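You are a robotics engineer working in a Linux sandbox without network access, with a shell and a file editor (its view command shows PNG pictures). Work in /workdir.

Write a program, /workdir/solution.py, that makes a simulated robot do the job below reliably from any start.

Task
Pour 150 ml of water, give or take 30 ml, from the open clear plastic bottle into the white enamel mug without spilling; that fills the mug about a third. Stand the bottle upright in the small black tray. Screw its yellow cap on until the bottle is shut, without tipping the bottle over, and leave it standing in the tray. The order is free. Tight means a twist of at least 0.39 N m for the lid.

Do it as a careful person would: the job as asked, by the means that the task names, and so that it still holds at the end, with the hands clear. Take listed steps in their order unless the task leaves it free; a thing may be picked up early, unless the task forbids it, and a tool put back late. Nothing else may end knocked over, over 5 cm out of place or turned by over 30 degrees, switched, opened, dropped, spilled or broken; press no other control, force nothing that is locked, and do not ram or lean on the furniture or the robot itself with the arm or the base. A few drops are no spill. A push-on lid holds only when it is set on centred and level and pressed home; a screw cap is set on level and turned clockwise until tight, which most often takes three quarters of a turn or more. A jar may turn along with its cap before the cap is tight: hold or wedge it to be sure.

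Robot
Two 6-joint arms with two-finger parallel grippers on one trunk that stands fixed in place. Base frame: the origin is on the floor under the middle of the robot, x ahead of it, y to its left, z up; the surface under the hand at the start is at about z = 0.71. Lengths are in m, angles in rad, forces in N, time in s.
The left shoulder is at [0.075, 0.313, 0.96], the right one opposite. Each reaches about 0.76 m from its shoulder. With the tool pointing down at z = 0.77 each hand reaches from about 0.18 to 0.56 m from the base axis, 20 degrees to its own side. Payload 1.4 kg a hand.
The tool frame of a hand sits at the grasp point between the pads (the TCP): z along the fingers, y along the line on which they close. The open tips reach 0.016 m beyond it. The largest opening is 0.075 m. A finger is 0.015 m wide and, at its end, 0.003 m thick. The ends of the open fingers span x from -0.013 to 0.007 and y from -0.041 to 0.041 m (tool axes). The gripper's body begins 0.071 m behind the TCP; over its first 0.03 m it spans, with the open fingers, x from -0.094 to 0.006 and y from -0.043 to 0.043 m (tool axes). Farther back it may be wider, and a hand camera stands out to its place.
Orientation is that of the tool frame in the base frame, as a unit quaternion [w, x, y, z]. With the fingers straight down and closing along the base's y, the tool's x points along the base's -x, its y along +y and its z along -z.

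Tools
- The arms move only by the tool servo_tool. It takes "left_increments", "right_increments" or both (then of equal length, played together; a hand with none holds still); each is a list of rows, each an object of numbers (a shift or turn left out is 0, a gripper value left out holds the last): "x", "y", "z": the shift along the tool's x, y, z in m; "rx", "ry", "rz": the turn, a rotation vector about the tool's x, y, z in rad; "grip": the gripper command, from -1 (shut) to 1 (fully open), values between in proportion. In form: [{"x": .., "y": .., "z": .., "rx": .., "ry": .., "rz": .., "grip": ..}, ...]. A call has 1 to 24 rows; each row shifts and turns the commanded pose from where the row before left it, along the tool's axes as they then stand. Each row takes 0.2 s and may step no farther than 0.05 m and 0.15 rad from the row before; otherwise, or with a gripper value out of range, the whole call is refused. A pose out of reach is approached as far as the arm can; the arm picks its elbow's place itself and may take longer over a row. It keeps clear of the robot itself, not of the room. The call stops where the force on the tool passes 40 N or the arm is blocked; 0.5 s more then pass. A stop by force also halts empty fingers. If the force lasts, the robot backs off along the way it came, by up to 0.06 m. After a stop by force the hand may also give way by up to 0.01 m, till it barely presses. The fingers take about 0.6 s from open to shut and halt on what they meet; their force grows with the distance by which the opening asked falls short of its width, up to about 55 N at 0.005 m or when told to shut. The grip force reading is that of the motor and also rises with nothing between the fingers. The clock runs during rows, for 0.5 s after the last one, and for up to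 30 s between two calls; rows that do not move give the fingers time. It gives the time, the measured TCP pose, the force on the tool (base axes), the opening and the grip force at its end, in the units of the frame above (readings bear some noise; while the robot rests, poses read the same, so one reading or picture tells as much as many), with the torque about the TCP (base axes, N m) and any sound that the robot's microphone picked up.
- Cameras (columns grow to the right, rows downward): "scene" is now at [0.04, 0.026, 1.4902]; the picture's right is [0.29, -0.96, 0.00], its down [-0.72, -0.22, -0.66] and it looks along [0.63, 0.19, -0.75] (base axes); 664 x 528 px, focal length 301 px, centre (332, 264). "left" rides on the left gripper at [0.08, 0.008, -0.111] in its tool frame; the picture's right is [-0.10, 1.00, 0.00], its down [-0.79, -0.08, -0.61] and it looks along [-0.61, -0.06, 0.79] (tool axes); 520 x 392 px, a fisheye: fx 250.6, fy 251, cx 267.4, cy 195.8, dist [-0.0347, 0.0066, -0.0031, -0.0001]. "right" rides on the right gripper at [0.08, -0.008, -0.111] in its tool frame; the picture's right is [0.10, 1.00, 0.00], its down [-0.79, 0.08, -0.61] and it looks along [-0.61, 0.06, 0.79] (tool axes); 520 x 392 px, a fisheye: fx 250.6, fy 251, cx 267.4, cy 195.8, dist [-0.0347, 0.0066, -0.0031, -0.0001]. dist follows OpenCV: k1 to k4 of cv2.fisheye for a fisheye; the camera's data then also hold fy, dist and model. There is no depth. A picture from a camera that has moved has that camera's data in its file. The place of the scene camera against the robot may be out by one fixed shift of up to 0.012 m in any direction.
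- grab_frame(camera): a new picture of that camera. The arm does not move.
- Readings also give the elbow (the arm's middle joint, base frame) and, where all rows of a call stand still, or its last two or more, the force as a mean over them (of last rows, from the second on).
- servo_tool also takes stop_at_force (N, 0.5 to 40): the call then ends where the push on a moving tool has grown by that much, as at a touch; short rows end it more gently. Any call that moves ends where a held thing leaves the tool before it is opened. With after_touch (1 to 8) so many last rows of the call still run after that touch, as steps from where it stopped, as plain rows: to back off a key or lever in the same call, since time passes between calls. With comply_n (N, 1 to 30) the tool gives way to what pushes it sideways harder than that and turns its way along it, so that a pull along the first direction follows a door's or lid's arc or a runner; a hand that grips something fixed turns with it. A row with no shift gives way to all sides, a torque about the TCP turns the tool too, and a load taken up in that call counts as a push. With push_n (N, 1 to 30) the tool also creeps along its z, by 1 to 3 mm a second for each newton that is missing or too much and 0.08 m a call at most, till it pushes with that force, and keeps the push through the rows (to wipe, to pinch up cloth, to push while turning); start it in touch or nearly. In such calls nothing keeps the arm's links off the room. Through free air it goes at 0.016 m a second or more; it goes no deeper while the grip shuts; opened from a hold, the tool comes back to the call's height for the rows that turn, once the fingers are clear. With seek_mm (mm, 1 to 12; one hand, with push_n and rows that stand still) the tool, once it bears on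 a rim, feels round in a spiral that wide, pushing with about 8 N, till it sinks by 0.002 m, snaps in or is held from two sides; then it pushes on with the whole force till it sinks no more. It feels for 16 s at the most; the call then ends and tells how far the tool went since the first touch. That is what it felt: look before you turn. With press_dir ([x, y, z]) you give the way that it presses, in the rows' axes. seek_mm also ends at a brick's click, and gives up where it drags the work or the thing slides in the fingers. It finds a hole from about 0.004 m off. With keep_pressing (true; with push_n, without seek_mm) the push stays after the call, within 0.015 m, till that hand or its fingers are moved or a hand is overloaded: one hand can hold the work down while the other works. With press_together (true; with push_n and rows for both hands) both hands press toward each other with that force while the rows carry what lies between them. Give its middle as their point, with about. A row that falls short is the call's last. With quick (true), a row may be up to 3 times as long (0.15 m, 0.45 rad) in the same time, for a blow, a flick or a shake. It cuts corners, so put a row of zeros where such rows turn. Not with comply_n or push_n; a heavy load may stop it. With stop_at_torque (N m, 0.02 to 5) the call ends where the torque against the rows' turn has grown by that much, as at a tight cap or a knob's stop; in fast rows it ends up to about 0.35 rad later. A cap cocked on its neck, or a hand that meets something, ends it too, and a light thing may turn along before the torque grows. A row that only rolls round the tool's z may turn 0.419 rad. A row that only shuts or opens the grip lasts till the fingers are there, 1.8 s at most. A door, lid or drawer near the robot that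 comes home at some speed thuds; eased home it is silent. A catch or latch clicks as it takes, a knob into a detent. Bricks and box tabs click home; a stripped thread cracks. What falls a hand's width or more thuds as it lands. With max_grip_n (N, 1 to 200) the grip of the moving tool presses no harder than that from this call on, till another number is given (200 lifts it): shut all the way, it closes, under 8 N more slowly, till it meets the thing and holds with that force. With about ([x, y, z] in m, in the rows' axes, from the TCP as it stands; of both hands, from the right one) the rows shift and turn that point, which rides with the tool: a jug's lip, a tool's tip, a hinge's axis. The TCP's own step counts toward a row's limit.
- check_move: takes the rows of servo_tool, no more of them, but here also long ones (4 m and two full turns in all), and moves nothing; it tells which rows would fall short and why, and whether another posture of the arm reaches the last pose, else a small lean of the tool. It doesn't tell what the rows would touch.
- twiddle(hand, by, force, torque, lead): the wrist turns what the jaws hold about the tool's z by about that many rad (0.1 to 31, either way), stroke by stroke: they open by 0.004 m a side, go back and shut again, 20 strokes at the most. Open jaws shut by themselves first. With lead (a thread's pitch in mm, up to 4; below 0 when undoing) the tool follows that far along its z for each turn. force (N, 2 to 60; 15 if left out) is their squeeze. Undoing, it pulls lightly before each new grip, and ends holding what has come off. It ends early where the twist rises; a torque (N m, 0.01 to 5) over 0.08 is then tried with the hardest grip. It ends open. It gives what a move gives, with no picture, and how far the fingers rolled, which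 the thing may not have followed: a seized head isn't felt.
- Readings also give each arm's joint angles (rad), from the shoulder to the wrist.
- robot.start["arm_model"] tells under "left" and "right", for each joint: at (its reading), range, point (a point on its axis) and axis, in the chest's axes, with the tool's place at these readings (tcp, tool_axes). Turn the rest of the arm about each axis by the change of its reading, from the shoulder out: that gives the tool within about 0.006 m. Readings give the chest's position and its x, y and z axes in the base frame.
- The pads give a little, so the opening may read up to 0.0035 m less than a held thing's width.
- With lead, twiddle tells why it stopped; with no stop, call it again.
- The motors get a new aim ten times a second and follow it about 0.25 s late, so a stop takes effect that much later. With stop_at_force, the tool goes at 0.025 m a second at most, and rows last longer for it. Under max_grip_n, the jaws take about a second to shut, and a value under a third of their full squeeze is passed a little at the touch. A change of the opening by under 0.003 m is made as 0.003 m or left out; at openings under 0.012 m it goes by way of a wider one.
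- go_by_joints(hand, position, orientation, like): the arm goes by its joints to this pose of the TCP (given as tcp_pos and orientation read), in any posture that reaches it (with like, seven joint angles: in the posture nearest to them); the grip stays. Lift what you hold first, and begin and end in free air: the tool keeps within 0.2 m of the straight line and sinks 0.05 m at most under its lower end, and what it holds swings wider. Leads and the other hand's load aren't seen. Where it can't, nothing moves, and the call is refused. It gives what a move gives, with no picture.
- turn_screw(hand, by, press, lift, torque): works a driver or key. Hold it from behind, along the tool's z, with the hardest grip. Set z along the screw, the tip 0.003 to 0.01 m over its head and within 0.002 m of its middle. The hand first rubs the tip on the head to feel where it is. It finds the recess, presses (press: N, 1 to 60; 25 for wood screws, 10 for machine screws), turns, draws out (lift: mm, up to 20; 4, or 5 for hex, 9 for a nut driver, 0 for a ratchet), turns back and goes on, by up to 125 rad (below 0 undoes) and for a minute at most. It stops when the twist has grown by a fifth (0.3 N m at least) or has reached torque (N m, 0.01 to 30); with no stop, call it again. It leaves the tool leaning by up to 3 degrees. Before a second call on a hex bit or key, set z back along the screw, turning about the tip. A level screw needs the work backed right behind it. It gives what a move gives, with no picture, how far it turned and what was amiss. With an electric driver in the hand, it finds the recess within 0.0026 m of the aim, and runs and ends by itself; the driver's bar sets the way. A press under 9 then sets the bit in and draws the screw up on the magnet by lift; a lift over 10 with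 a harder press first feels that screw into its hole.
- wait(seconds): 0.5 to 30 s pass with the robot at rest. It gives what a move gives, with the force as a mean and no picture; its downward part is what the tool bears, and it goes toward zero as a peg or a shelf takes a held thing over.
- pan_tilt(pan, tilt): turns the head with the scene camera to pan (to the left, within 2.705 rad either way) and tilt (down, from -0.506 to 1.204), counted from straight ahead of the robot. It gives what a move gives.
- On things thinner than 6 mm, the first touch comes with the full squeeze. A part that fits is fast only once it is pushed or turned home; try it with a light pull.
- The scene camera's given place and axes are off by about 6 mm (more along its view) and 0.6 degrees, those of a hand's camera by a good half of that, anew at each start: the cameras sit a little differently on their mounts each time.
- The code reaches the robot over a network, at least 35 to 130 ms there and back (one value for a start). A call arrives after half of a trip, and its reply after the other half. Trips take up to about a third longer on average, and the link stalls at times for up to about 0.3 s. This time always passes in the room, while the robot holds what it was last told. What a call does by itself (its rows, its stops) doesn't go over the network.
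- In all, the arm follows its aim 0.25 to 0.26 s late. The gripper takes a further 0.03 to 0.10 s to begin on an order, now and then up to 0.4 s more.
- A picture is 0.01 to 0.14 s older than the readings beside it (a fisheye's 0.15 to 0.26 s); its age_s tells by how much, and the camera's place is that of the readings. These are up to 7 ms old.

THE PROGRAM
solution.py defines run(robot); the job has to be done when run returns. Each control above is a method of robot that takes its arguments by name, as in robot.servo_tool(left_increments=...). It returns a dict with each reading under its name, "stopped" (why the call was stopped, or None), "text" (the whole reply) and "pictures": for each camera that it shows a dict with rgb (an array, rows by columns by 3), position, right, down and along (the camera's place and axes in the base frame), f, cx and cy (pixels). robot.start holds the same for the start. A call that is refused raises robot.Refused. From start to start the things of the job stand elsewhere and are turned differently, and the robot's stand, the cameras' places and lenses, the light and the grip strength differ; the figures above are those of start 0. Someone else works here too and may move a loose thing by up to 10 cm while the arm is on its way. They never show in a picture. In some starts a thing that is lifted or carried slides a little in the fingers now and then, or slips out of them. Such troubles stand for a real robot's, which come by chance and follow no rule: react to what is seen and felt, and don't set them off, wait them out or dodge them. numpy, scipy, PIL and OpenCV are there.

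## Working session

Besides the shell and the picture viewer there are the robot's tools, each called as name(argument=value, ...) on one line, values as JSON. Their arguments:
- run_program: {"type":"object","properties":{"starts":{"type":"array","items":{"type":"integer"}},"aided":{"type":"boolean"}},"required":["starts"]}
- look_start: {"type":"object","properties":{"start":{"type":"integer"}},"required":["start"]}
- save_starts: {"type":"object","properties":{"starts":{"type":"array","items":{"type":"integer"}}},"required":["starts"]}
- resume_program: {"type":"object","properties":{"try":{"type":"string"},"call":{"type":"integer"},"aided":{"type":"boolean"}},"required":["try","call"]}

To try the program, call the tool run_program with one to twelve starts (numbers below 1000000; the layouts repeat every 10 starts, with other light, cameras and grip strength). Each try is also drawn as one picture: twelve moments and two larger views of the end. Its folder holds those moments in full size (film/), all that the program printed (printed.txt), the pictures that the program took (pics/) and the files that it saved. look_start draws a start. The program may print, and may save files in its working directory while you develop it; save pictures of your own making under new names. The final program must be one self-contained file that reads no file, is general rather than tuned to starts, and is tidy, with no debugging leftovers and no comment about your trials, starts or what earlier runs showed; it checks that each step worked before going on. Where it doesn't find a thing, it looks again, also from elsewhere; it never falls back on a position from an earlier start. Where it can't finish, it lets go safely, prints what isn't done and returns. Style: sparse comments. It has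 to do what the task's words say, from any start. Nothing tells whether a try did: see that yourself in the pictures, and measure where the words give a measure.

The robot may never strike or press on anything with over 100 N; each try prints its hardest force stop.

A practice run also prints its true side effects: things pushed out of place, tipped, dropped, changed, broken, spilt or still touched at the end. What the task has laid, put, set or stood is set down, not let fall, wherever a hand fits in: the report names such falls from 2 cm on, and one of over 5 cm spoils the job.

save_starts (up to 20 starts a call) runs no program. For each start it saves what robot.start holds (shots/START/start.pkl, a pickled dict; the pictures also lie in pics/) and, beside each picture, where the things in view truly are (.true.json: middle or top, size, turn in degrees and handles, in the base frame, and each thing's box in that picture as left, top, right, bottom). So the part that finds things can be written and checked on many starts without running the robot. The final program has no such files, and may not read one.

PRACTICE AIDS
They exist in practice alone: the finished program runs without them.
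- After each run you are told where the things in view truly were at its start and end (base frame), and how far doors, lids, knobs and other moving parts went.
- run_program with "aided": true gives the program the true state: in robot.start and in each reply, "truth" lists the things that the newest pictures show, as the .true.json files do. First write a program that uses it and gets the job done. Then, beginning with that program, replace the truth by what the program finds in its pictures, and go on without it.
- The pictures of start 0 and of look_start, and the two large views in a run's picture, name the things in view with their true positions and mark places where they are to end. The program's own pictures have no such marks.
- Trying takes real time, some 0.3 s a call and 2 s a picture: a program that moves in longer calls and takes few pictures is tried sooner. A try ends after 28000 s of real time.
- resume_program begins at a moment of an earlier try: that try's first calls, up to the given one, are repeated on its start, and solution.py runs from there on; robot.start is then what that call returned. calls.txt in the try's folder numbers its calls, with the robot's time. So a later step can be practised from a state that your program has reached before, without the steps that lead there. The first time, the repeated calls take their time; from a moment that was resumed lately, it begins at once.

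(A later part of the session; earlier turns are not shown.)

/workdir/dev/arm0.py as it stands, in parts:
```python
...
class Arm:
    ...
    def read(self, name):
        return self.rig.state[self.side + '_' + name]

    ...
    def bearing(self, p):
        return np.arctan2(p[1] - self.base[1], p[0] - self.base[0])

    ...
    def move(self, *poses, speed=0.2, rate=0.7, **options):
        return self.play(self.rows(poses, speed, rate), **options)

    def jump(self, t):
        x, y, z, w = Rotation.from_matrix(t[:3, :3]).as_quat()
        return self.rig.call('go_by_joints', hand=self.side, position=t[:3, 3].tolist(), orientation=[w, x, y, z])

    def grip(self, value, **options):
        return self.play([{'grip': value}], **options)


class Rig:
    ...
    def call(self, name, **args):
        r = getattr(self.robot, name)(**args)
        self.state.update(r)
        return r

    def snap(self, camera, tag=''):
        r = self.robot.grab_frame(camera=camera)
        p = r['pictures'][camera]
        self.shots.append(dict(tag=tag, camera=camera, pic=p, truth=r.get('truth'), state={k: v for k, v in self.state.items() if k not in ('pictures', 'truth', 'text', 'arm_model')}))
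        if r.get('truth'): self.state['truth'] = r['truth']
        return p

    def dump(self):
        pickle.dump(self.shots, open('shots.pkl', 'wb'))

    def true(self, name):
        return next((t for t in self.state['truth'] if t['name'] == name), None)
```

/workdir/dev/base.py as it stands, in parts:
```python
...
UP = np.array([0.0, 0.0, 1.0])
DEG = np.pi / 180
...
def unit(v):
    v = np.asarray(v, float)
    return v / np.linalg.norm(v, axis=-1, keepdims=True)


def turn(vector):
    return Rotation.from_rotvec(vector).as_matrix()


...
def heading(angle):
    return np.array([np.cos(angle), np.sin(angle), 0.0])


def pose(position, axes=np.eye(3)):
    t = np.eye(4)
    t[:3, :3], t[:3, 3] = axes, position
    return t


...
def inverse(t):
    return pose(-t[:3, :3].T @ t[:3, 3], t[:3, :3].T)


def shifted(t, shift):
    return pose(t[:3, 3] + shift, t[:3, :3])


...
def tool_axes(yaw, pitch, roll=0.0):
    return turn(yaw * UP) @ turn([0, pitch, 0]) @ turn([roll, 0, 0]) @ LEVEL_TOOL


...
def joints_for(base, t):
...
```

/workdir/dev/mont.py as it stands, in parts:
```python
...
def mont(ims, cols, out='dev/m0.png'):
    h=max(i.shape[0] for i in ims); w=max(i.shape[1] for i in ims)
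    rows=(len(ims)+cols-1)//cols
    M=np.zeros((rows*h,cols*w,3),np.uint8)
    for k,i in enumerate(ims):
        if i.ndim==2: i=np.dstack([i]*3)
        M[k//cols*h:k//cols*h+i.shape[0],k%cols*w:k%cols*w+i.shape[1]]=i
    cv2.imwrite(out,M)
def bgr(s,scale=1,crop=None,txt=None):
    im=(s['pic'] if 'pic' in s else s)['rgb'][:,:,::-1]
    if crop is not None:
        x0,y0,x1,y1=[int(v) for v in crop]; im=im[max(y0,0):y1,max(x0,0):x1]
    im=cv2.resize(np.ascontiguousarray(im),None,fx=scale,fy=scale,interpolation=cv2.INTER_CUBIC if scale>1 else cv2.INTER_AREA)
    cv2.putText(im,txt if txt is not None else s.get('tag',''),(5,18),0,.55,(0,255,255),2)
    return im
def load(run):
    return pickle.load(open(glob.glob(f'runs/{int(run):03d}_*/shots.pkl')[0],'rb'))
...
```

View /workdir/dev/m0.png

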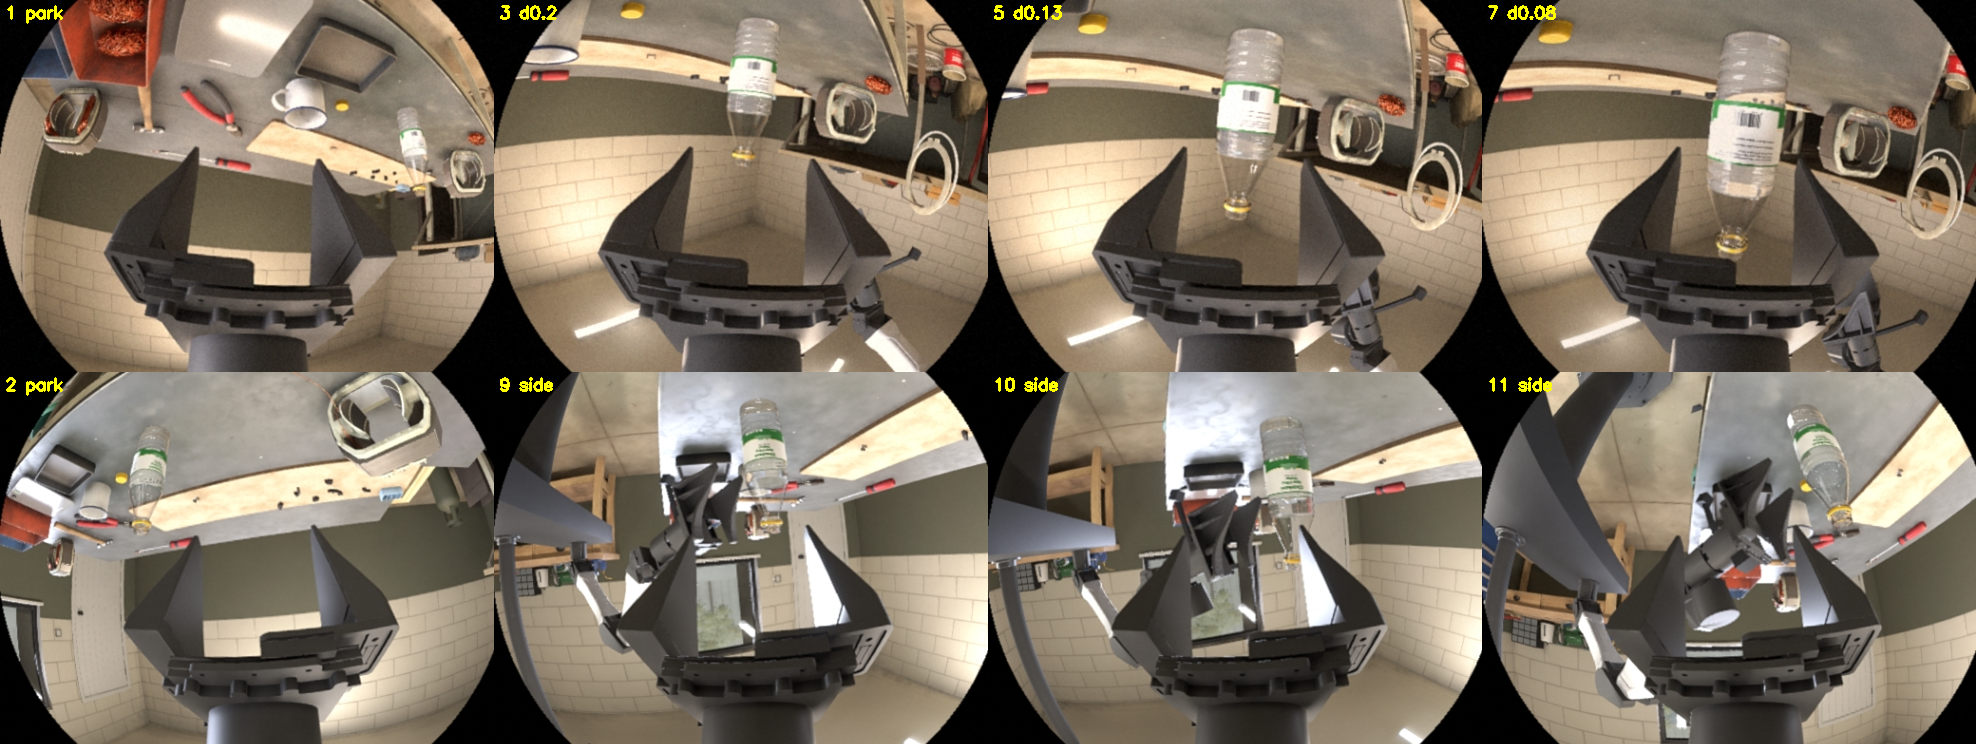

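```bash
cd /workdir; python3 - <<'EOF'
import sys; sys.path.insert(0,'dev')
from mont import *
S=load(3)
a=bgr(S[5],3.6,(215,15,325,275),'')[::-1,::-1]; b=bgr(S[7],3.6,(215,15,345,275),'')[::-1,::-1]
c=bgr(S[8],2.6,(160,110,520,470),'')
cv2.imwrite('dev/m0.png',np.hstack([a,b,c]))
EOF
```

```text
(no output)
```

View /workdir/dev/m0.png

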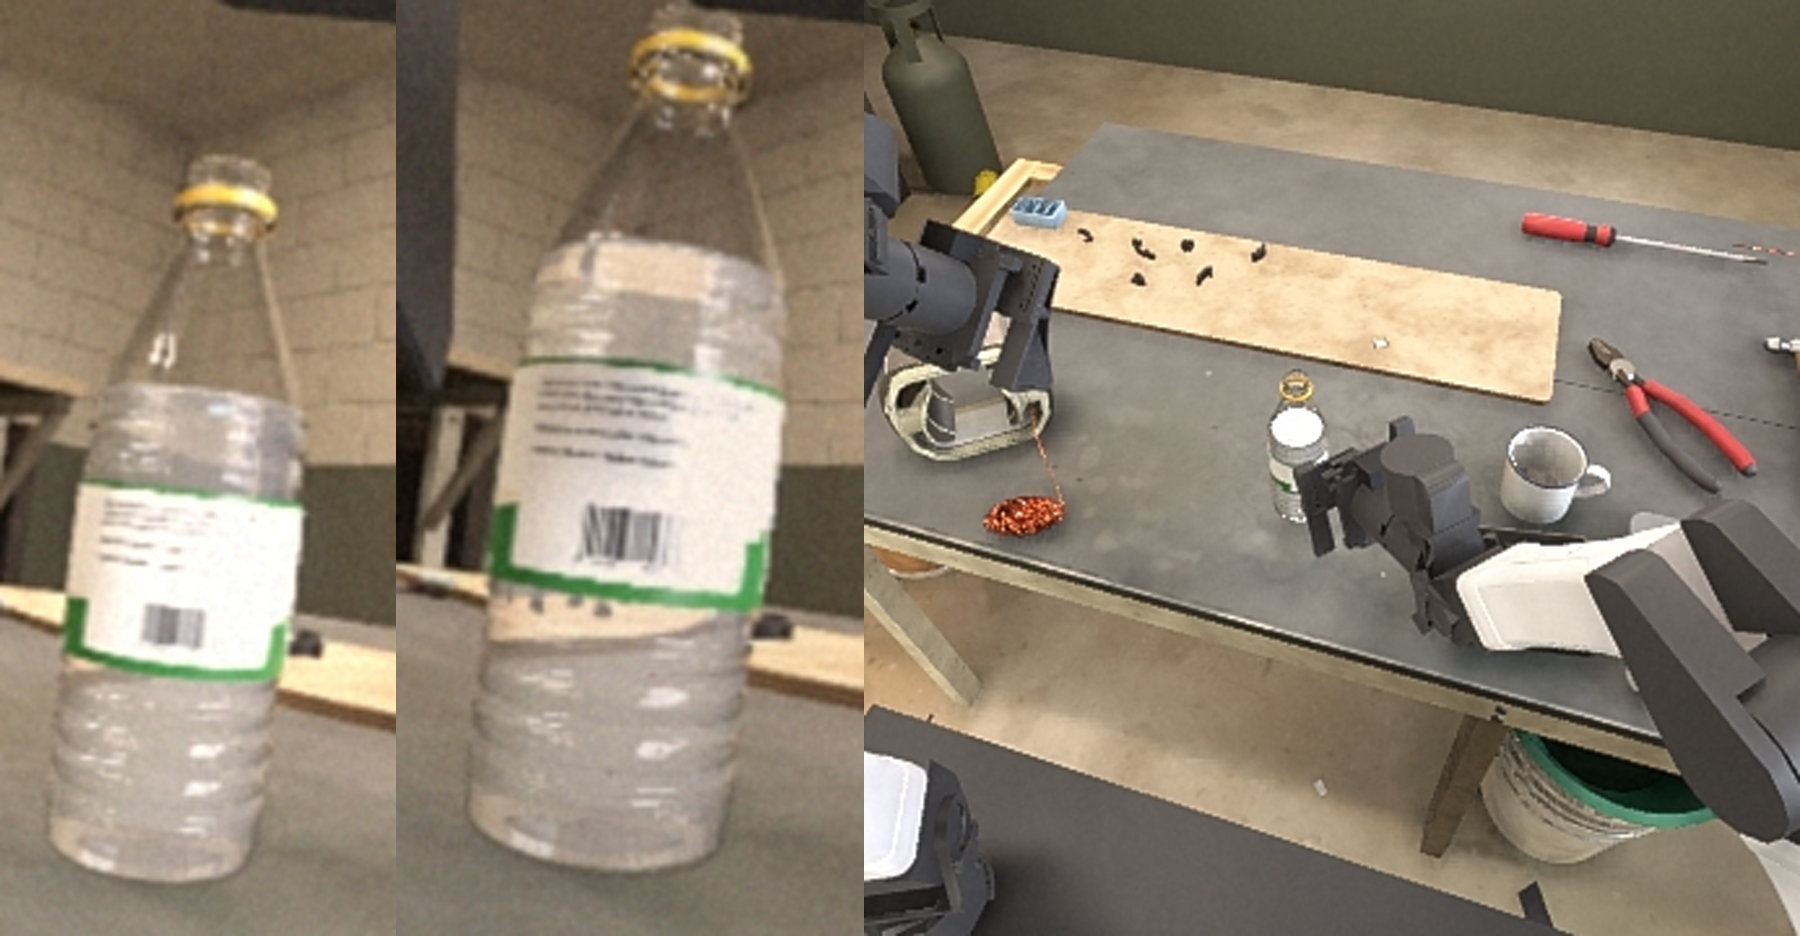

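```bash
cd /workdir; cat > dev/cam.py <<'EOF'


class View:
    def __init__(self, picture, place=None):
        self.rgb = picture['rgb']
        axes = np.array([picture['right'], picture['down'], picture['along']], float).T
        self.place = pose(picture['position'], Rotation.from_matrix(axes).as_matrix()) if place is None else place
        self.focal = np.array([picture['f'], picture.get('fy', picture['f'])], float)
        self.centre = np.array([picture['cx'], picture['cy']], float) - 0.5
        self.dist = np.array(picture['dist'], float) if picture.get('model') == 'fisheye' else None

    @property
    def eye(self):
        return self.place[:3, 3]

    def bend(self, angle):
        a2 = angle * angle
        return angle * (1 + a2 * (self.dist[0] + a2 * (self.dist[1] + a2 * (self.dist[2] + a2 * self.dist[3]))))

    def project(self, points):
        p = (np.asarray(points) - self.eye) @ self.place[:3, :3]
        if self.dist is None:
            return p[..., :2] / np.maximum(p[..., 2:], 1e-3) * self.focal + self.centre
        r = np.maximum(np.linalg.norm(p[..., :2], axis=-1, keepdims=True), 1e-9)
        return p[..., :2] / r * self.bend(np.minimum(np.arctan2(r, p[..., 2:]), 1.6)) * self.focal + self.centre

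    def rays(self, pixels):
        m = (np.asarray(pixels, float) - self.centre) / self.focal
        if self.dist is None:
            return unit(np.concatenate([m, np.ones_like(m[..., :1])], -1)) @ self.place[:3, :3].T
        r = np.maximum(np.linalg.norm(m, axis=-1, keepdims=True), 1e-9)
        angle = r.copy()
        for _ in range(8):
            angle = angle + r - self.bend(angle)
        return np.concatenate([m / r * np.sin(angle), np.cos(angle)], -1) @ self.place[:3, :3].T

    def on_level(self, pixels, height):
        d = self.rays(pixels)
        return self.eye + d * (height - self.eye[2]) / np.minimum(d[..., 2:], -1e-3)

    def sample(self, image, pixels):
        p = np.asarray(pixels, np.float32).reshape(-1, 2)
        pad = -len(p) % 1024
        grid = np.concatenate([p, np.zeros((pad, 2), np.float32)]).reshape(-1, 1024, 2)
        out = cv2.remap(image, grid, None, cv2.INTER_LINEAR, borderMode=cv2.BORDER_REPLICATE)
        return out.reshape(-1, *image.shape[2:])[:len(p)].reshape(*np.shape(pixels)[:-1], *image.shape[2:])


def circle(radius, height, count=48):
    a = np.arange(count) * 2 * np.pi / count
    return np.stack([radius * np.cos(a), radius * np.sin(a), np.full(count, float(height))], -1)
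EOF
cat > dev/d.py <<'EOF'
import sys; sys.path.insert(0,'/workdir/dev')
exec(open('/workdir/dev/base.py').read()); exec(open('/workdir/dev/cam.py').read())
from mont import *
import json
np.set_printoptions(precision=4, suppress=True, linewidth=170)
def draw(im,px,sc,off=(0,0),col=(0,0,255),r=1):
    for p in np.reshape(px,(-1,2)):
        if np.all(np.isfinite(p)) and np.abs(p).max()<1e4: cv2.circle(im,(int(round((p[0]-off[0]+.5)*sc-.5)),int(round((p[1]-off[1]+.5)*sc-.5))),r,col,-1)
def tr(s,name):
    return next((t for t in s['truth'] if t['name']==name),None)
def tool_of(s,side):
    w,x,y,z=s['state'][side+'_orientation']
    return pose(s['state'][side+'_tcp_pos'],Rotation.from_quat([x,y,z,w]).as_matrix())
EOF
python3 - <<'EOF'
exec(open('dev/d.py').read())
S=load(3)
ims=[]
for i in [1,3,5,7,2,9,10,11]:
    s=S[i]; v=View(s['pic']); im=bgr(s,.95,None,str(i))
    b=np.array([.539,.193,.71])
    for r,h in ((.032,0),(.032,.062),(.032,.118),(.016,.197),(.013,.213)):
        draw(im,v.project(b+circle(r,h,24)),.95)
    draw(im,v.project(np.array([.624,-.088,.71])+circle(.043,.08,24)),.95)
    draw(im,v.project(np.array([.62,.03,.71])+circle(.016,.013,12)),.95)
    ims.append(im)
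    print((inverse(tool_of(s,s['camera']))@v.place)[:3].ravel())
mont(ims,4)
EOF
```

```text
[ 0.0969 -0.7862 -0.6103  0.0807  0.9953  0.0766  0.0594 -0.0077  0.     -0.6132  0.79   -0.1106]
[ 0.097  -0.7861 -0.6104  0.0806  0.9953  0.0769  0.0591 -0.0078  0.0004 -0.6133  0.7899 -0.1109]
[ 0.0972 -0.7866 -0.6097  0.0807  0.9953  0.0771  0.0592 -0.0079  0.0004 -0.6126  0.7904 -0.1108]
[ 0.098  -0.7859 -0.6105  0.0806  0.9952  0.0782  0.0591 -0.0076  0.0013 -0.6134  0.7898 -0.1108]
[-0.0979 -0.7864 -0.61    0.0804  0.9952 -0.0759 -0.0618  0.0076  0.0023 -0.6131  0.79   -0.1106]
[-0.0991 -0.7873 -0.6086  0.0802  0.9951 -0.078  -0.0611  0.0084  0.0007 -0.6116  0.7911 -0.1113]
[-0.0964 -0.7867 -0.6098  0.0804  0.9953 -0.0764 -0.0588  0.0077 -0.0003 -0.6126  0.7904 -0.1111]
[-0.0981 -0.7872 -0.6088  0.0805  0.9952 -0.0774 -0.0602  0.0081  0.0002 -0.6118  0.791  -0.1111]
```

View /workdir/dev/m0.png

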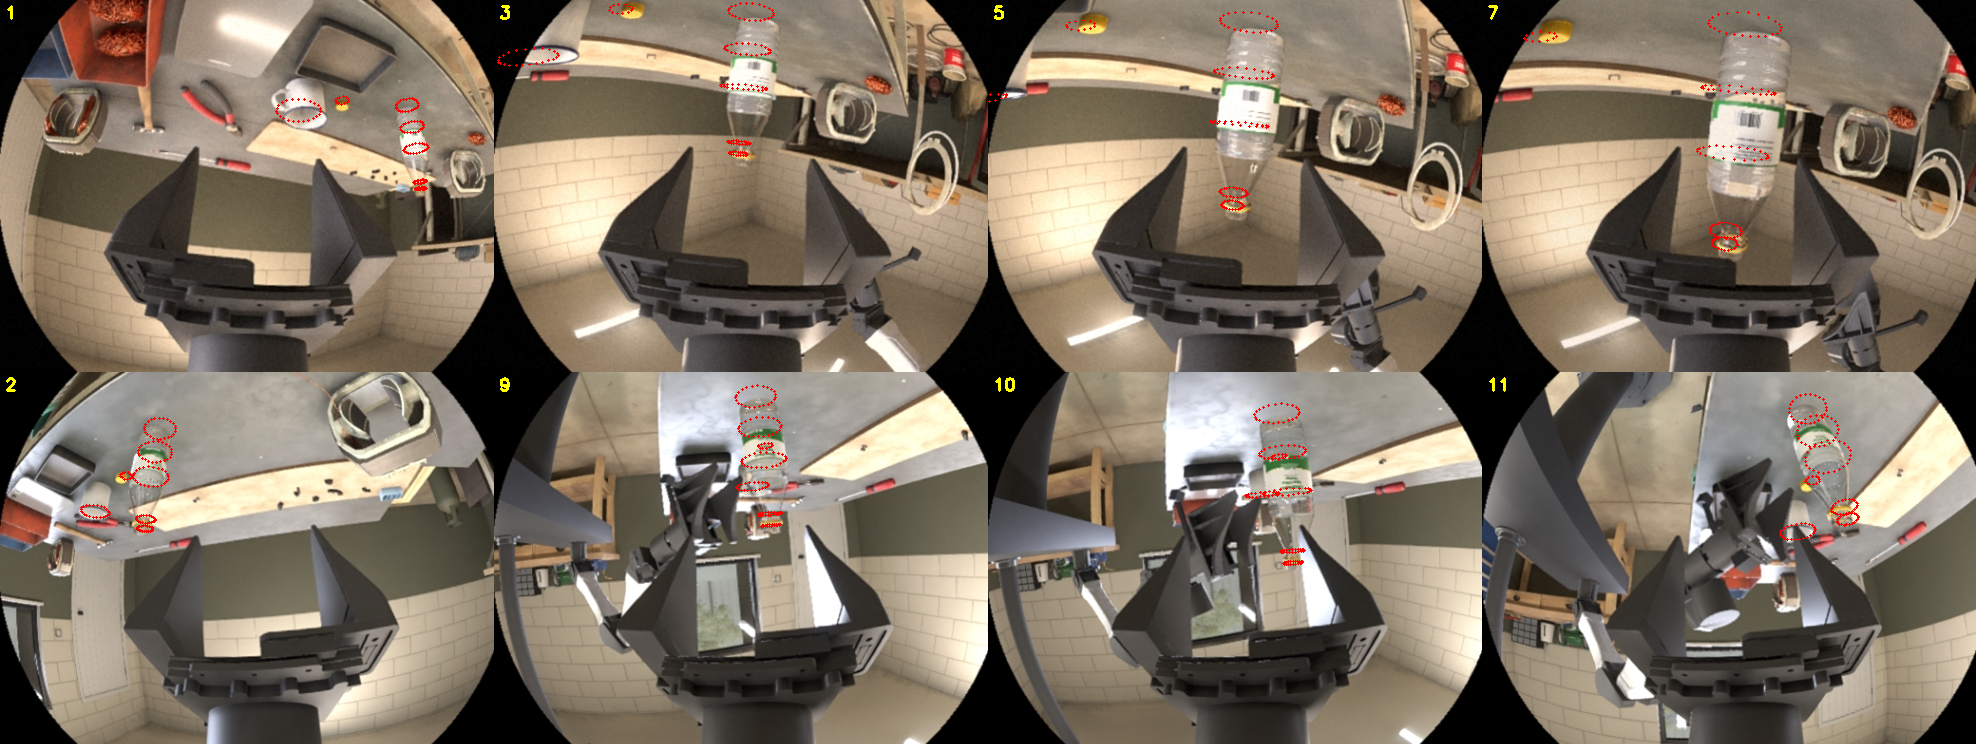

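```bash
cd /workdir; python3 - <<'EOF'
exec(open('dev/d.py').read())
S=load(3)
ims=[]
for i in [3,5,7,9,10]:
    s=S[i]; v=View(s['pic'])
    b=np.array([.539,.193,.71])
    d=b-v.eye; d[2]=0; d=unit(d); side=np.cross(d,UP)
    u,z=np.meshgrid(np.arange(-.045,.045,.00025),np.arange(.225,-.035,-.00025))
    P=b+u[...,None]*side+z[...,None]*UP
    im=v.sample(np.ascontiguousarray(v.rgb[:,:,::-1]),v.project(P)).copy()
    for zz in np.arange(-.03,.225,.01):
        y=int(round((.225-zz)/.00025)); cv2.line(im,(0,y),(10,y),(0,0,255),1); cv2.putText(im,'%d'%round(zz*1000),(10,y+4),0,.35,(0,255,255),1)
    ims.append(im); print(i,v.eye,np.linalg.norm((b-v.eye)[:2]))
mont(ims,5)
EOF
```

```text
3 [ 0.3106 -0.0509  0.8634] 0.33414633022075824
5 [0.3634 0.001  0.8145] 0.2601910067623399
7 [0.3977 0.0372 0.7893] 0.21033147648414396
9 [0.4055 0.4909 0.9509] 0.3264454931531449
10 [0.3822 0.4706 0.871 ] 0.31882283481582685
```

View /workdir/dev/m0.png

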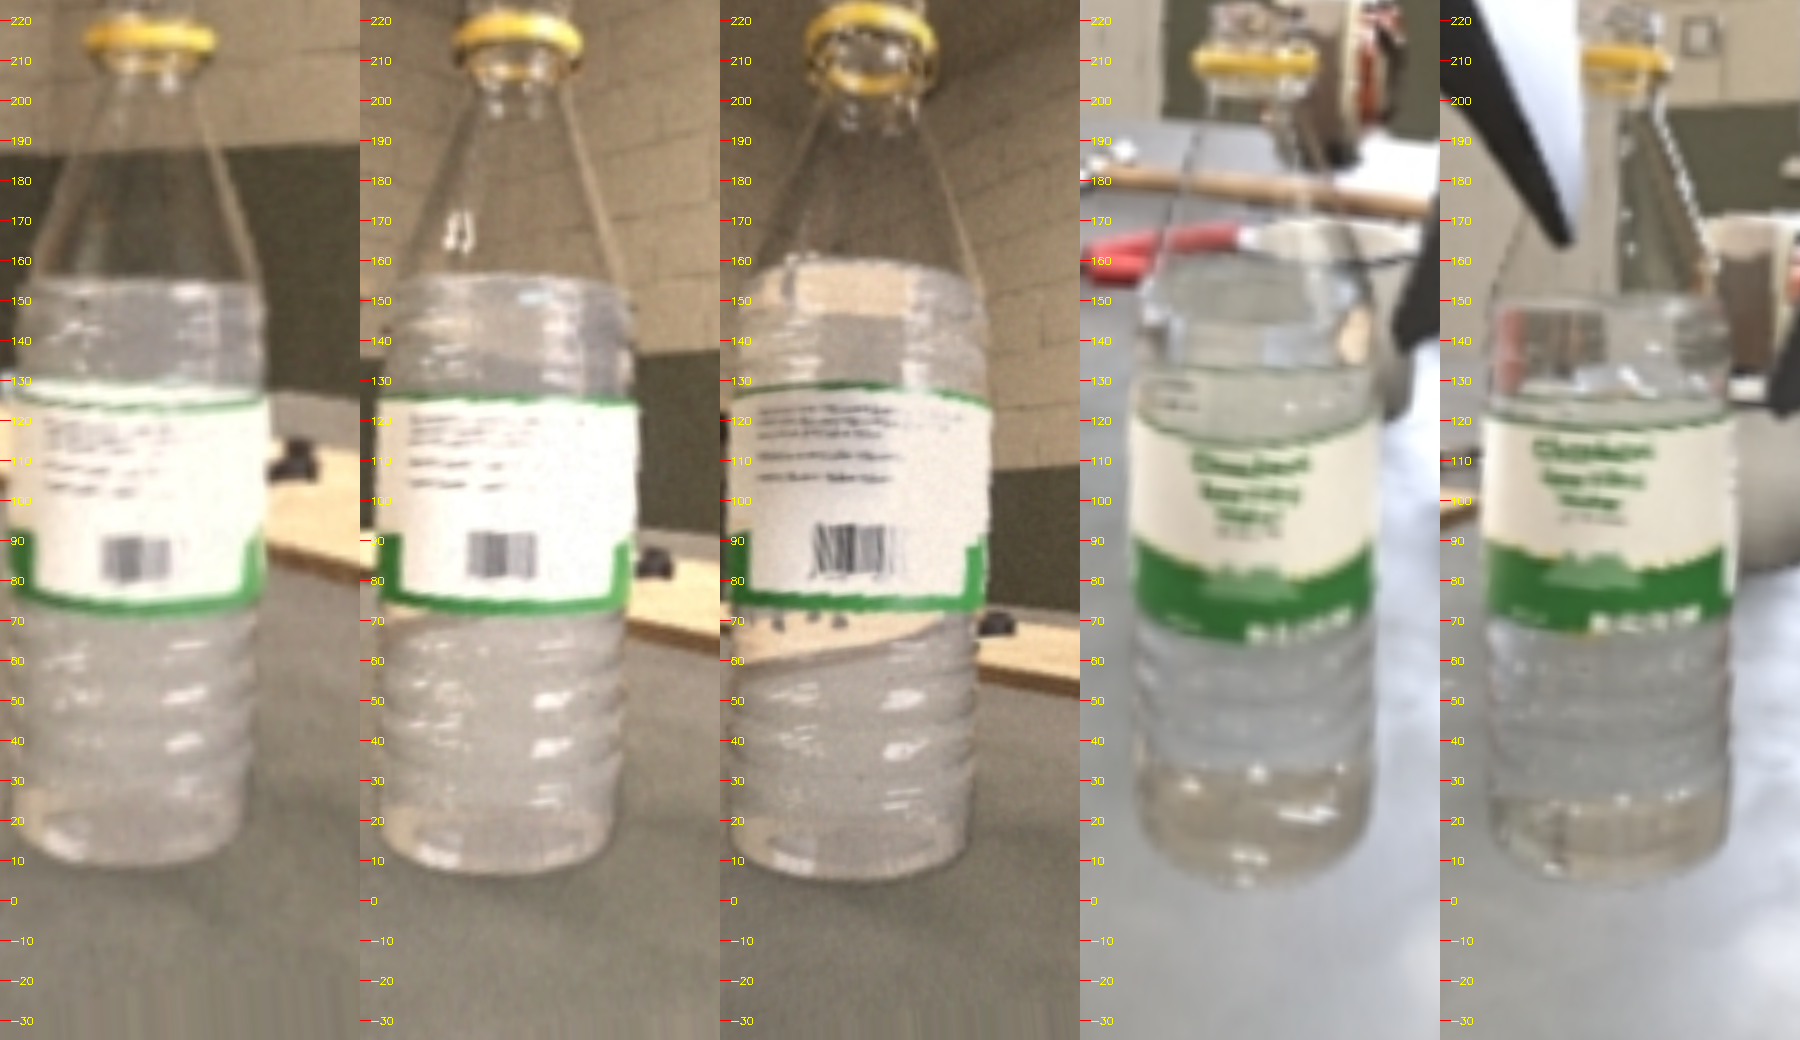

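```bash
cd /workdir; cat > dev/e2.py <<'EOF'

PROFILE = np.array([(0, .026), (.004, .030), (.010, .032), (.135, .032), (.143, .030), (.186, .0125), (.192, .0125), (.194, .0165), (.199, .0155), (.200, .0135), (.213, .0135)])

def bottle_points():
    zs = np.r_[np.arange(0, .213, .004), .213]
    return np.concatenate([circle(np.interp(z, *PROFILE.T), z, 24) for z in zs])

def pour_pose(mug, yaw, sgn, tilt, back=0.012):
    axis = sgn * heading(yaw)
    d = np.cross(axis, UP)
    r = turn(tilt * axis) @ turn(yaw * UP)
    lip = r @ (turn(-yaw * UP) @ d * 0.011 + .213 * UP)
    origin = np.array([mug[0], mug[1], 0]) - back * d - lip
    pts = bottle_points() @ r.T + origin
    over = np.linalg.norm(pts[:, :2] - mug[:2], axis=1)
    floor = np.where(over < 0.055, 0.79 + 0.018, np.where(over < 0.09, 0.79 + 0.008, 0.71 + 0.04))
    return pose(origin + UP * np.max(floor - pts[:, 2]), r)

def run(robot):
    rig = Rig(robot)
    L, R = rig.left, rig.right
    b = np.array(rig.true('water bottle')['centre']); m = np.array(rig.true('enamel mug')['centre']); c = np.array(rig.true('lid')['centre'])
    b[2] = 0.71
    try:
        az = R.bearing(b)
        R.jump(pose([0.40, -0.25, 1.0], tool_axes(0.3, 50 * DEG)))
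        L.jump(pose([0.40, 0.40, 1.02], tool_axes(-0.2, 50 * DEG)))
        off = 0.006 * np.cross(UP, heading(az)) + 0.009 * UP
        G = pose(b + off + 0.095 * UP + 0.004 * heading(az), tool_axes(az, 20 * DEG))
        R.move(shifted(G, -0.2 * heading(az) + 0.08 * UP), shifted(G, -0.06 * heading(az)))
        R.move(shifted(G, -0.06 * heading(az)))
        rig.snap('right', 'pre')
        R.move(G, speed=0.06); R.move(G)
        rig.snap('right', 'at')
        R.grip(-1, max_grip_n=30)
        print(rig.state['text'])
        rig.snap('right', 'held'); rig.snap('scene', 'held')
        inhand = inverse(R.tool) @ pose(b + off, turn(az * UP))
        R.move(shifted(R.tool, 0.12 * UP), speed=0.1)
        print(rig.call('wait', seconds=1)['text'])
        rig.snap('right', 'lifted')
        print(rig.true('water bottle'))
        yaw = R.bearing(m) - 0.1
        P = lambda t: shifted(pour_pose(m, yaw, -1, t * DEG), off) @ inverse(inhand)
        print([joints_for(R.base, P(t))[1] for t in (30, 50, 70, 90)])
        R.move(shifted(P(0), 0.02 * UP), speed=0.12)
        rig.snap('right', 't0'); rig.snap('scene', 't0')
        print(rig.true('water bottle'))
        la = L.bearing(m)
        T = pose(m * [1, 1, 0] - 0.10 * heading(la) + 0.99 * UP, tool_axes(la, 55 * DEG))
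        T = shifted(T, -0.03 * heading(la))
        print(joints_for(L.base, T))
        L.move(T)
        rig.snap('left', 't0')
        last = 0
        for t in (40, 55, 62, 66, 69, 72, 75, 78, 81, 84):
            R.move(*[P(a) for a in np.linspace(last, t, 2 + (t - last) // 5)[1:]], rate=0.3 if t < 60 else 0.1)
            last = t
            print(t, [l for l in rig.state['text'].split('\n') if not l.startswith(('left', 'chest', 'head'))])
            rig.snap('left', f't{t}a')
            r = rig.call('wait', seconds=2)
            print(t, [l for l in r['text'].split('\n') if not l.startswith(('left', 'chest', 'head', 'right'))])
            rig.snap('left', f't{t}'); rig.snap('right', f't{t}'); rig.snap('scene', f't{t}')
            print(rig.true('water bottle'), rig.true('enamel mug'))
            B = R.tool @ inhand
            print('read', B[:3, 3] + 0.1065 * B[:3, 2] - off, np.arccos(B[2, 2]) / DEG)
        R.move(*[P(a) for a in np.linspace(last, 0, 12)[1:]], rate=0.4)
        rig.call('wait', seconds=2)
        rig.snap('left', 'end'); rig.snap('right', 'end'); rig.snap('scene', 'end')
    finally:
        rig.dump()
EOF
cat dev/base.py dev/cam.py dev/arm0.py dev/e2.py > solution.py
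```

```text
(no output)
```

run_program(starts=[0], aided=true)

```text
start 0: the program ran to its end; ended at 72 s after 84 calls; force stops 0; side effects: water bottle is still touched; picture: runs/004_start0/film.png
truly, at the start (base frame, m): water bottle middle [0.539, 0.193, 0.816], turned -158.0 degrees; enamel mug middle [0.624, -0.088, 0.75], turned -89.0 degrees; small tray middle [0.489, -0.07, 0.725], turned 99.0 degrees; scrap scale tare button middle [0.429, -0.32, 0.729], slid to -0.0 (shut 0.0, open 0.002); scrap scale middle [0.515, -0.265, 0.719], turned -90.0 degrees; finished copper bundle middle [0.5, -0.46, 0.737], turned -105.0 degrees; copper bin middle [0.52, -0.455, 0.752], turned -90.0 degrees; finished copper bundle middle [0.585, -0.45, 0.737], turned -80.0 degrees; copper wire ball middle [0.421, 0.487, 0.728], turned -62.0 degrees; plain winding frame middle [0.5, 0.581, 0.791], turned -53.0 degrees; plastic bin middle [0.52, -0.625, 0.752], turned -90.0 degrees; nearly stripped stator middle [0.533, 0.606, 0.791], turned -53.0 degrees; pliers handle middle [0.769, -0.212, 0.721], turned to 0.0 degrees (shut 0.0, open 32.0); copper wire middle [0.557, 0.544, 0.771]; terminal winding frame middle [0.566, 0.631, 0.792], turned -53.0 degrees; lid middle [0.62, 0.03, 0.716], turned -90.0 degrees
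truly, at the end (base frame, m): water bottle middle [0.615, -0.118, 0.887], turned 172.0 degrees; enamel mug middle [0.618, -0.054, 0.75], turned -98.0 degrees; small tray middle [0.489, -0.07, 0.725], turned 99.0 degrees; lid middle [0.62, 0.03, 0.716], turned -90.0 degrees; pliers handle middle [0.769, -0.212, 0.721], turned to 0.0 degrees (shut 0.0, open 32.0); scrap scale middle [0.515, -0.265, 0.719], turned -90.0 degrees; combination pliers middle [0.815, -0.222, 0.72], turned -138.0 degrees; scrap scale tare button middle [0.429, -0.32, 0.729], slid to -0.0 (shut 0.0, open 0.002); finished copper bundle middle [0.585, -0.45, 0.737], turned -80.0 degrees; spring clip middle [0.813, 0.158, 0.726], turned -60.0 degrees; copper bin middle [0.52, -0.455, 0.752], turned -90.0 degrees; finished copper bundle middle [0.5, -0.46, 0.737], turned -105.0 degrees; hammer middle [0.825, -0.41, 0.726], turned 2.0 degrees
truly, parts that move: scrap scale tare button slides from 0 (shut) to 2 (open) mm: -0 at the start, -0 to -0 on the way, -0 at the end; pliers handle turns from 0 (shut) to 32 (open) degrees: 0 at the start, 0 to 0 on the way, 0 at the end
4.66740220099209
78 ['time_s: 54.0', 'right_tcp_pos: [0.6588, -0.2088, 0.8357]', 'right_orientation: [0.511, -0.436, 0.583, -0.457]', 'right_ft_force: [-2.4, -0.5, -0.6]', 'right_wrist_torque: [0.16, 0.2, -0.01]', 'right_gripper_width: 0.0604', 'right_gripper_force: 26.9', 'right_joint angles: [0.328, 1.121, 0.0, 1.716, -1.201, 1.986, -1.347]', 'right_elbow: [0.304, -0.217, 1.075]', "right joints allow a turn about the tool's z of: [3.316, -0.524]"]
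78 ['time_s: 56.6']
{'name': 'water bottle', 'centre': [0.657, -0.196, 0.829], 'size': [0.064, 0.064, 0.213], 'yaw': -164.0, 'tilt': 77, 'foot_top_z': [0.765, 0.893]} {'name': 'enamel mug', 'centre': [0.625, -0.088, 0.75], 'size': [0.118, 0.086, 0.08], 'yaw': -88.0, 'tilt': 0, 'foot_top_z': [0.71, 0.79], 'handles': [[0.627, -0.145, 0.761]]}
read [ 0.6562 -0.2022  0.8289] 77.91683232616796
81 ['time_s: 58.0', 'right_tcp_pos: [0.6599, -0.2091, 0.8407]', 'right_orientation: [0.506, -0.441, 0.567, -0.477]', 'right_ft_force: [-4.3, -0.9, 0.7]', 'right_wrist_torque: [0.21, 0.21, 0.07]', 'right_gripper_width: 0.0604', 'right_gripper_force: 26.5', 'right_joint angles: [0.33, 1.136, 0.0, 1.703, -1.234, 1.995, -1.401]', 'right_elbow: [0.306, -0.2158, 1.071]', "right joints allow a turn about the tool's z of: [3.491, -0.524]"]
81 ['time_s: 60.5']
{'name': 'water bottle', 'centre': [0.659, -0.196, 0.834], 'size': [0.064, 0.064, 0.213], 'yaw': -163.0, 'tilt': 80, 'foot_top_z': [0.775, 0.893]} {'name': 'enamel mug', 'centre': [0.627, -0.089, 0.75], 'size': [0.118, 0.086, 0.08], 'yaw': -86.0, 'tilt': 0, 'foot_top_z': [0.71, 0.79], 'handles': [[0.631, -0.146, 0.761]]}
read [ 0.6573 -0.2024  0.8332] 80.88945499852775
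84 ['time_s: 61.9', 'right_tcp_pos: [0.6595, -0.2095, 0.8453]', 'right_orientation: [0.503, -0.445, 0.55, -0.496]', 'right_ft_force: [-4.7, -1.9, 4.3]', 'right_wrist_torque: [0.28, 0.26, 0.08]', 'right_gripper_width: 0.0604', 'right_gripper_force: 26.3', 'right_joint angles: [0.33, 1.15, 0.0, 1.698, -1.276, 1.998, -1.459]', 'right_elbow: [0.307, -0.215, 1.0679]', "right joints allow a turn about the tool's z of: [3.491, -0.524]"]
84 ['time_s: 64.5']
{'name': 'water bottle', 'centre': [0.658, -0.195, 0.838], 'size': [0.064, 0.064, 0.213], 'yaw': -162.0, 'tilt': 83, 'foot_top_z': [0.784, 0.892]} {'name': 'enamel mug', 'centre': [0.627, -0.09, 0.75], 'size': [0.118, 0.086, 0.08], 'yaw': -85.0, 'tilt': 0, 'foot_top_z': [0.71, 0.791], 'handles': [[0.632, -0.147, 0.761]]}
read [ 0.6569 -0.2027  0.8372] 83.74733770919839
```

```bash
cd /workdir; grep -E "^\{|^read|sound|STOP" runs/004_start0/printed.txt | sed -E "s/'size': \[[^]]*\], //g; s/'handles.*//; s/'name': //g; s/'foot_top_z': \[[^]]*\]//g" | cut -c1-220; grep -i -E "hear|sound|water" runs/004_start0/printed.txt | grep -v "water bottle"; python3 dev/mont.py 4 | tr '\n' ';'; python3 dev/mont.py 4 "[0,1,2,4,5,7,12,20,28,36,48,49]" 4 0.95
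```

```text
{'water bottle', 'centre': [0.528, 0.181, 0.87], 'yaw': -157.0, 'tilt': 6, }
{'water bottle', 'centre': [0.621, -0.107, 0.92], 'yaw': 172.0, 'tilt': 4, }
{'water bottle', 'centre': [0.651, -0.16, 0.86], 'yaw': -179.0, 'tilt': 38, } {'enamel mug', 'centre': [0.624, -0.088, 0.75], 'yaw': -89.0, 'tilt': 0, , 
read [ 0.6531 -0.1666  0.8592] 38.33216246544989
{'water bottle', 'centre': [0.656, -0.181, 0.837], 'yaw': -174.0, 'tilt': 54, } {'enamel mug', 'centre': [0.624, -0.088, 0.75], 'yaw': -89.0, 'tilt': 0, , 
read [ 0.657  -0.1882  0.8358] 54.69903804041721
{'water bottle', 'centre': [0.655, -0.188, 0.826], 'yaw': -171.0, 'tilt': 61, } {'enamel mug', 'centre': [0.624, -0.088, 0.75], 'yaw': -89.0, 'tilt': 0, , 
read [ 0.6555 -0.1953  0.8249] 61.73249639307834
{'water bottle', 'centre': [0.655, -0.191, 0.825], 'yaw': -169.0, 'tilt': 66, } {'enamel mug', 'centre': [0.624, -0.088, 0.75], 'yaw': -89.0, 'tilt': 0, , 
read [ 0.6549 -0.1984  0.824 ] 66.13740580561944
{'water bottle', 'centre': [0.653, -0.194, 0.82], 'yaw': -168.0, 'tilt': 68, } {'enamel mug', 'centre': [0.624, -0.088, 0.75], 'yaw': -89.0, 'tilt': 0, , 
read [ 0.6534 -0.1998  0.8191] 68.84751787567525
{'water bottle', 'centre': [0.654, -0.195, 0.822], 'yaw': -167.0, 'tilt': 72, } {'enamel mug', 'centre': [0.624, -0.088, 0.75], 'yaw': -89.0, 'tilt': 0, , 
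read [ 0.6543 -0.2012  0.8219] 72.22759193853724
{'water bottle', 'centre': [0.656, -0.195, 0.824], 'yaw': -166.0, 'tilt': 74, } {'enamel mug', 'centre': [0.625, -0.088, 0.75], 'yaw': -88.0, 'tilt': 0, , 
read [ 0.6554 -0.2016  0.8241] 74.66740220099209
{'water bottle', 'centre': [0.657, -0.196, 0.829], 'yaw': -164.0, 'tilt': 77, } {'enamel mug', 'centre': [0.625, -0.088, 0.75], 'yaw': -88.0, 'tilt': 0, , 
read [ 0.6562 -0.2022  0.8289] 77.91683232616796
{'water bottle', 'centre': [0.659, -0.196, 0.834], 'yaw': -163.0, 'tilt': 80, } {'enamel mug', 'centre': [0.627, -0.089, 0.75], 'yaw': -86.0, 'tilt': 0, , 
read [ 0.6573 -0.2024  0.8332] 80.88945499852775
{'water bottle', 'centre': [0.658, -0.195, 0.838], 'yaw': -162.0, 'tilt': 83, } {'enamel mug', 'centre': [0.627, -0.09, 0.75], 'yaw': -85.0, 'tilt': 0, , 
read [ 0.6569 -0.2027  0.8372] 83.74733770919839
0 right pre;1 right at;2 right held;3 scene held;4 right lifted;5 right t0;6 scene t0;7 left t0;8 left t40a;9 left t40;10 right t40;11 scene t40;12 left t55a;13 left t55;14 right t55;15 scene t55;16 left t62a;17 left t62;18 right t62;19 scene t62;20 left t66a;21 left t66;22 right t66;23 scene t66;24 left t69a;25 left t69;26 right t69;27 scene t69;28 left t72a;29 left t72;30 right t72;31 scene t72;32 left t75a;33 left t75;34 right t75;35 scene t75;36 left t78a;37 left t78;38 right t78;39 scene t78;40 left t81a;41 left t81;42 right t81;43 scene t81;44 left t84a;45 left t84;46 right t84;47 scene t84;48 left end;49 right end;50 scene end;
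```

View /workdir/dev/m0.png

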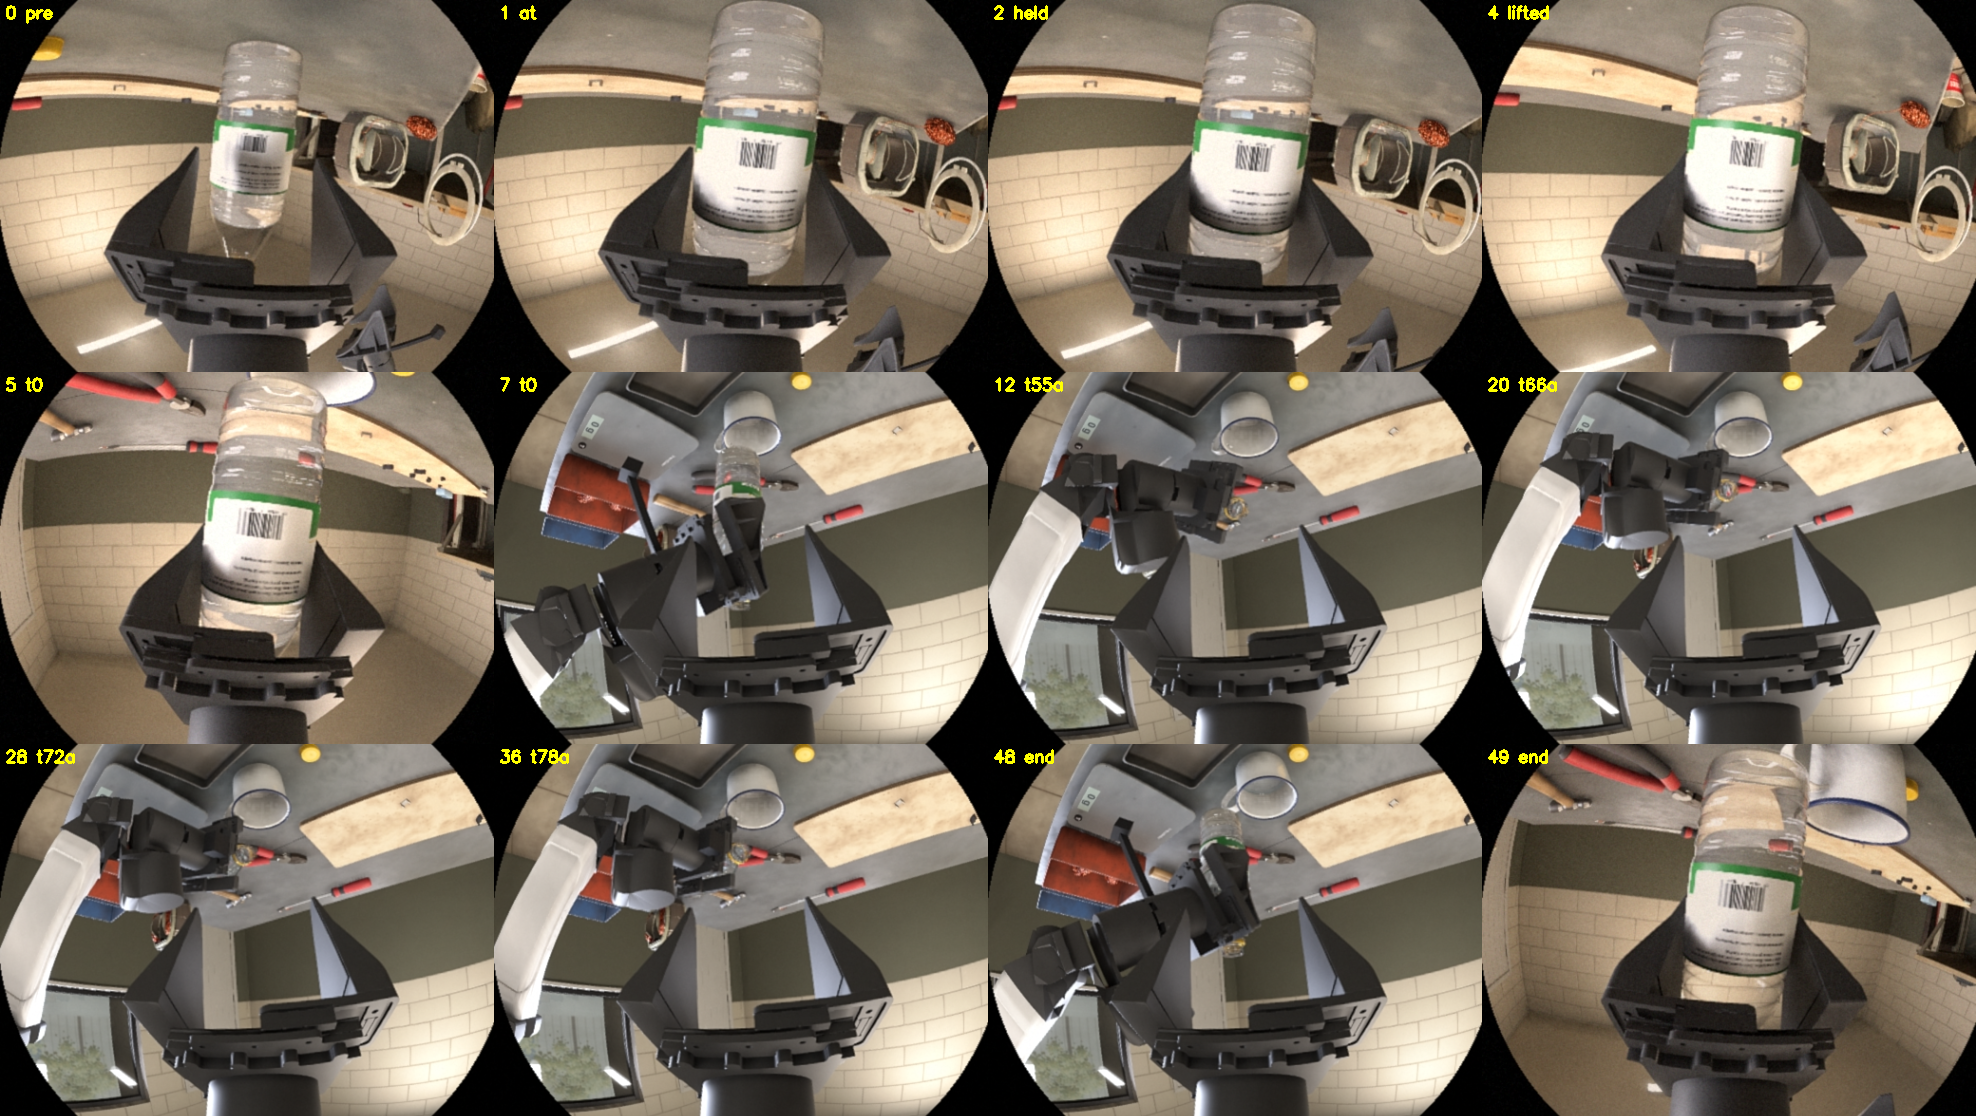

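```bash
cd /workdir; python3 - <<'EOF'
exec(open('dev/d.py').read())
S=load(4)
ims=[bgr(S[i],3.3,(190,10,340,170)) for i in (13,29,41,45)]+[bgr(S[i],3.3,(385,220,535,380)) for i in (15,31,47,50)]
mont(ims,4)
EOF
```

```text
(no output)
```

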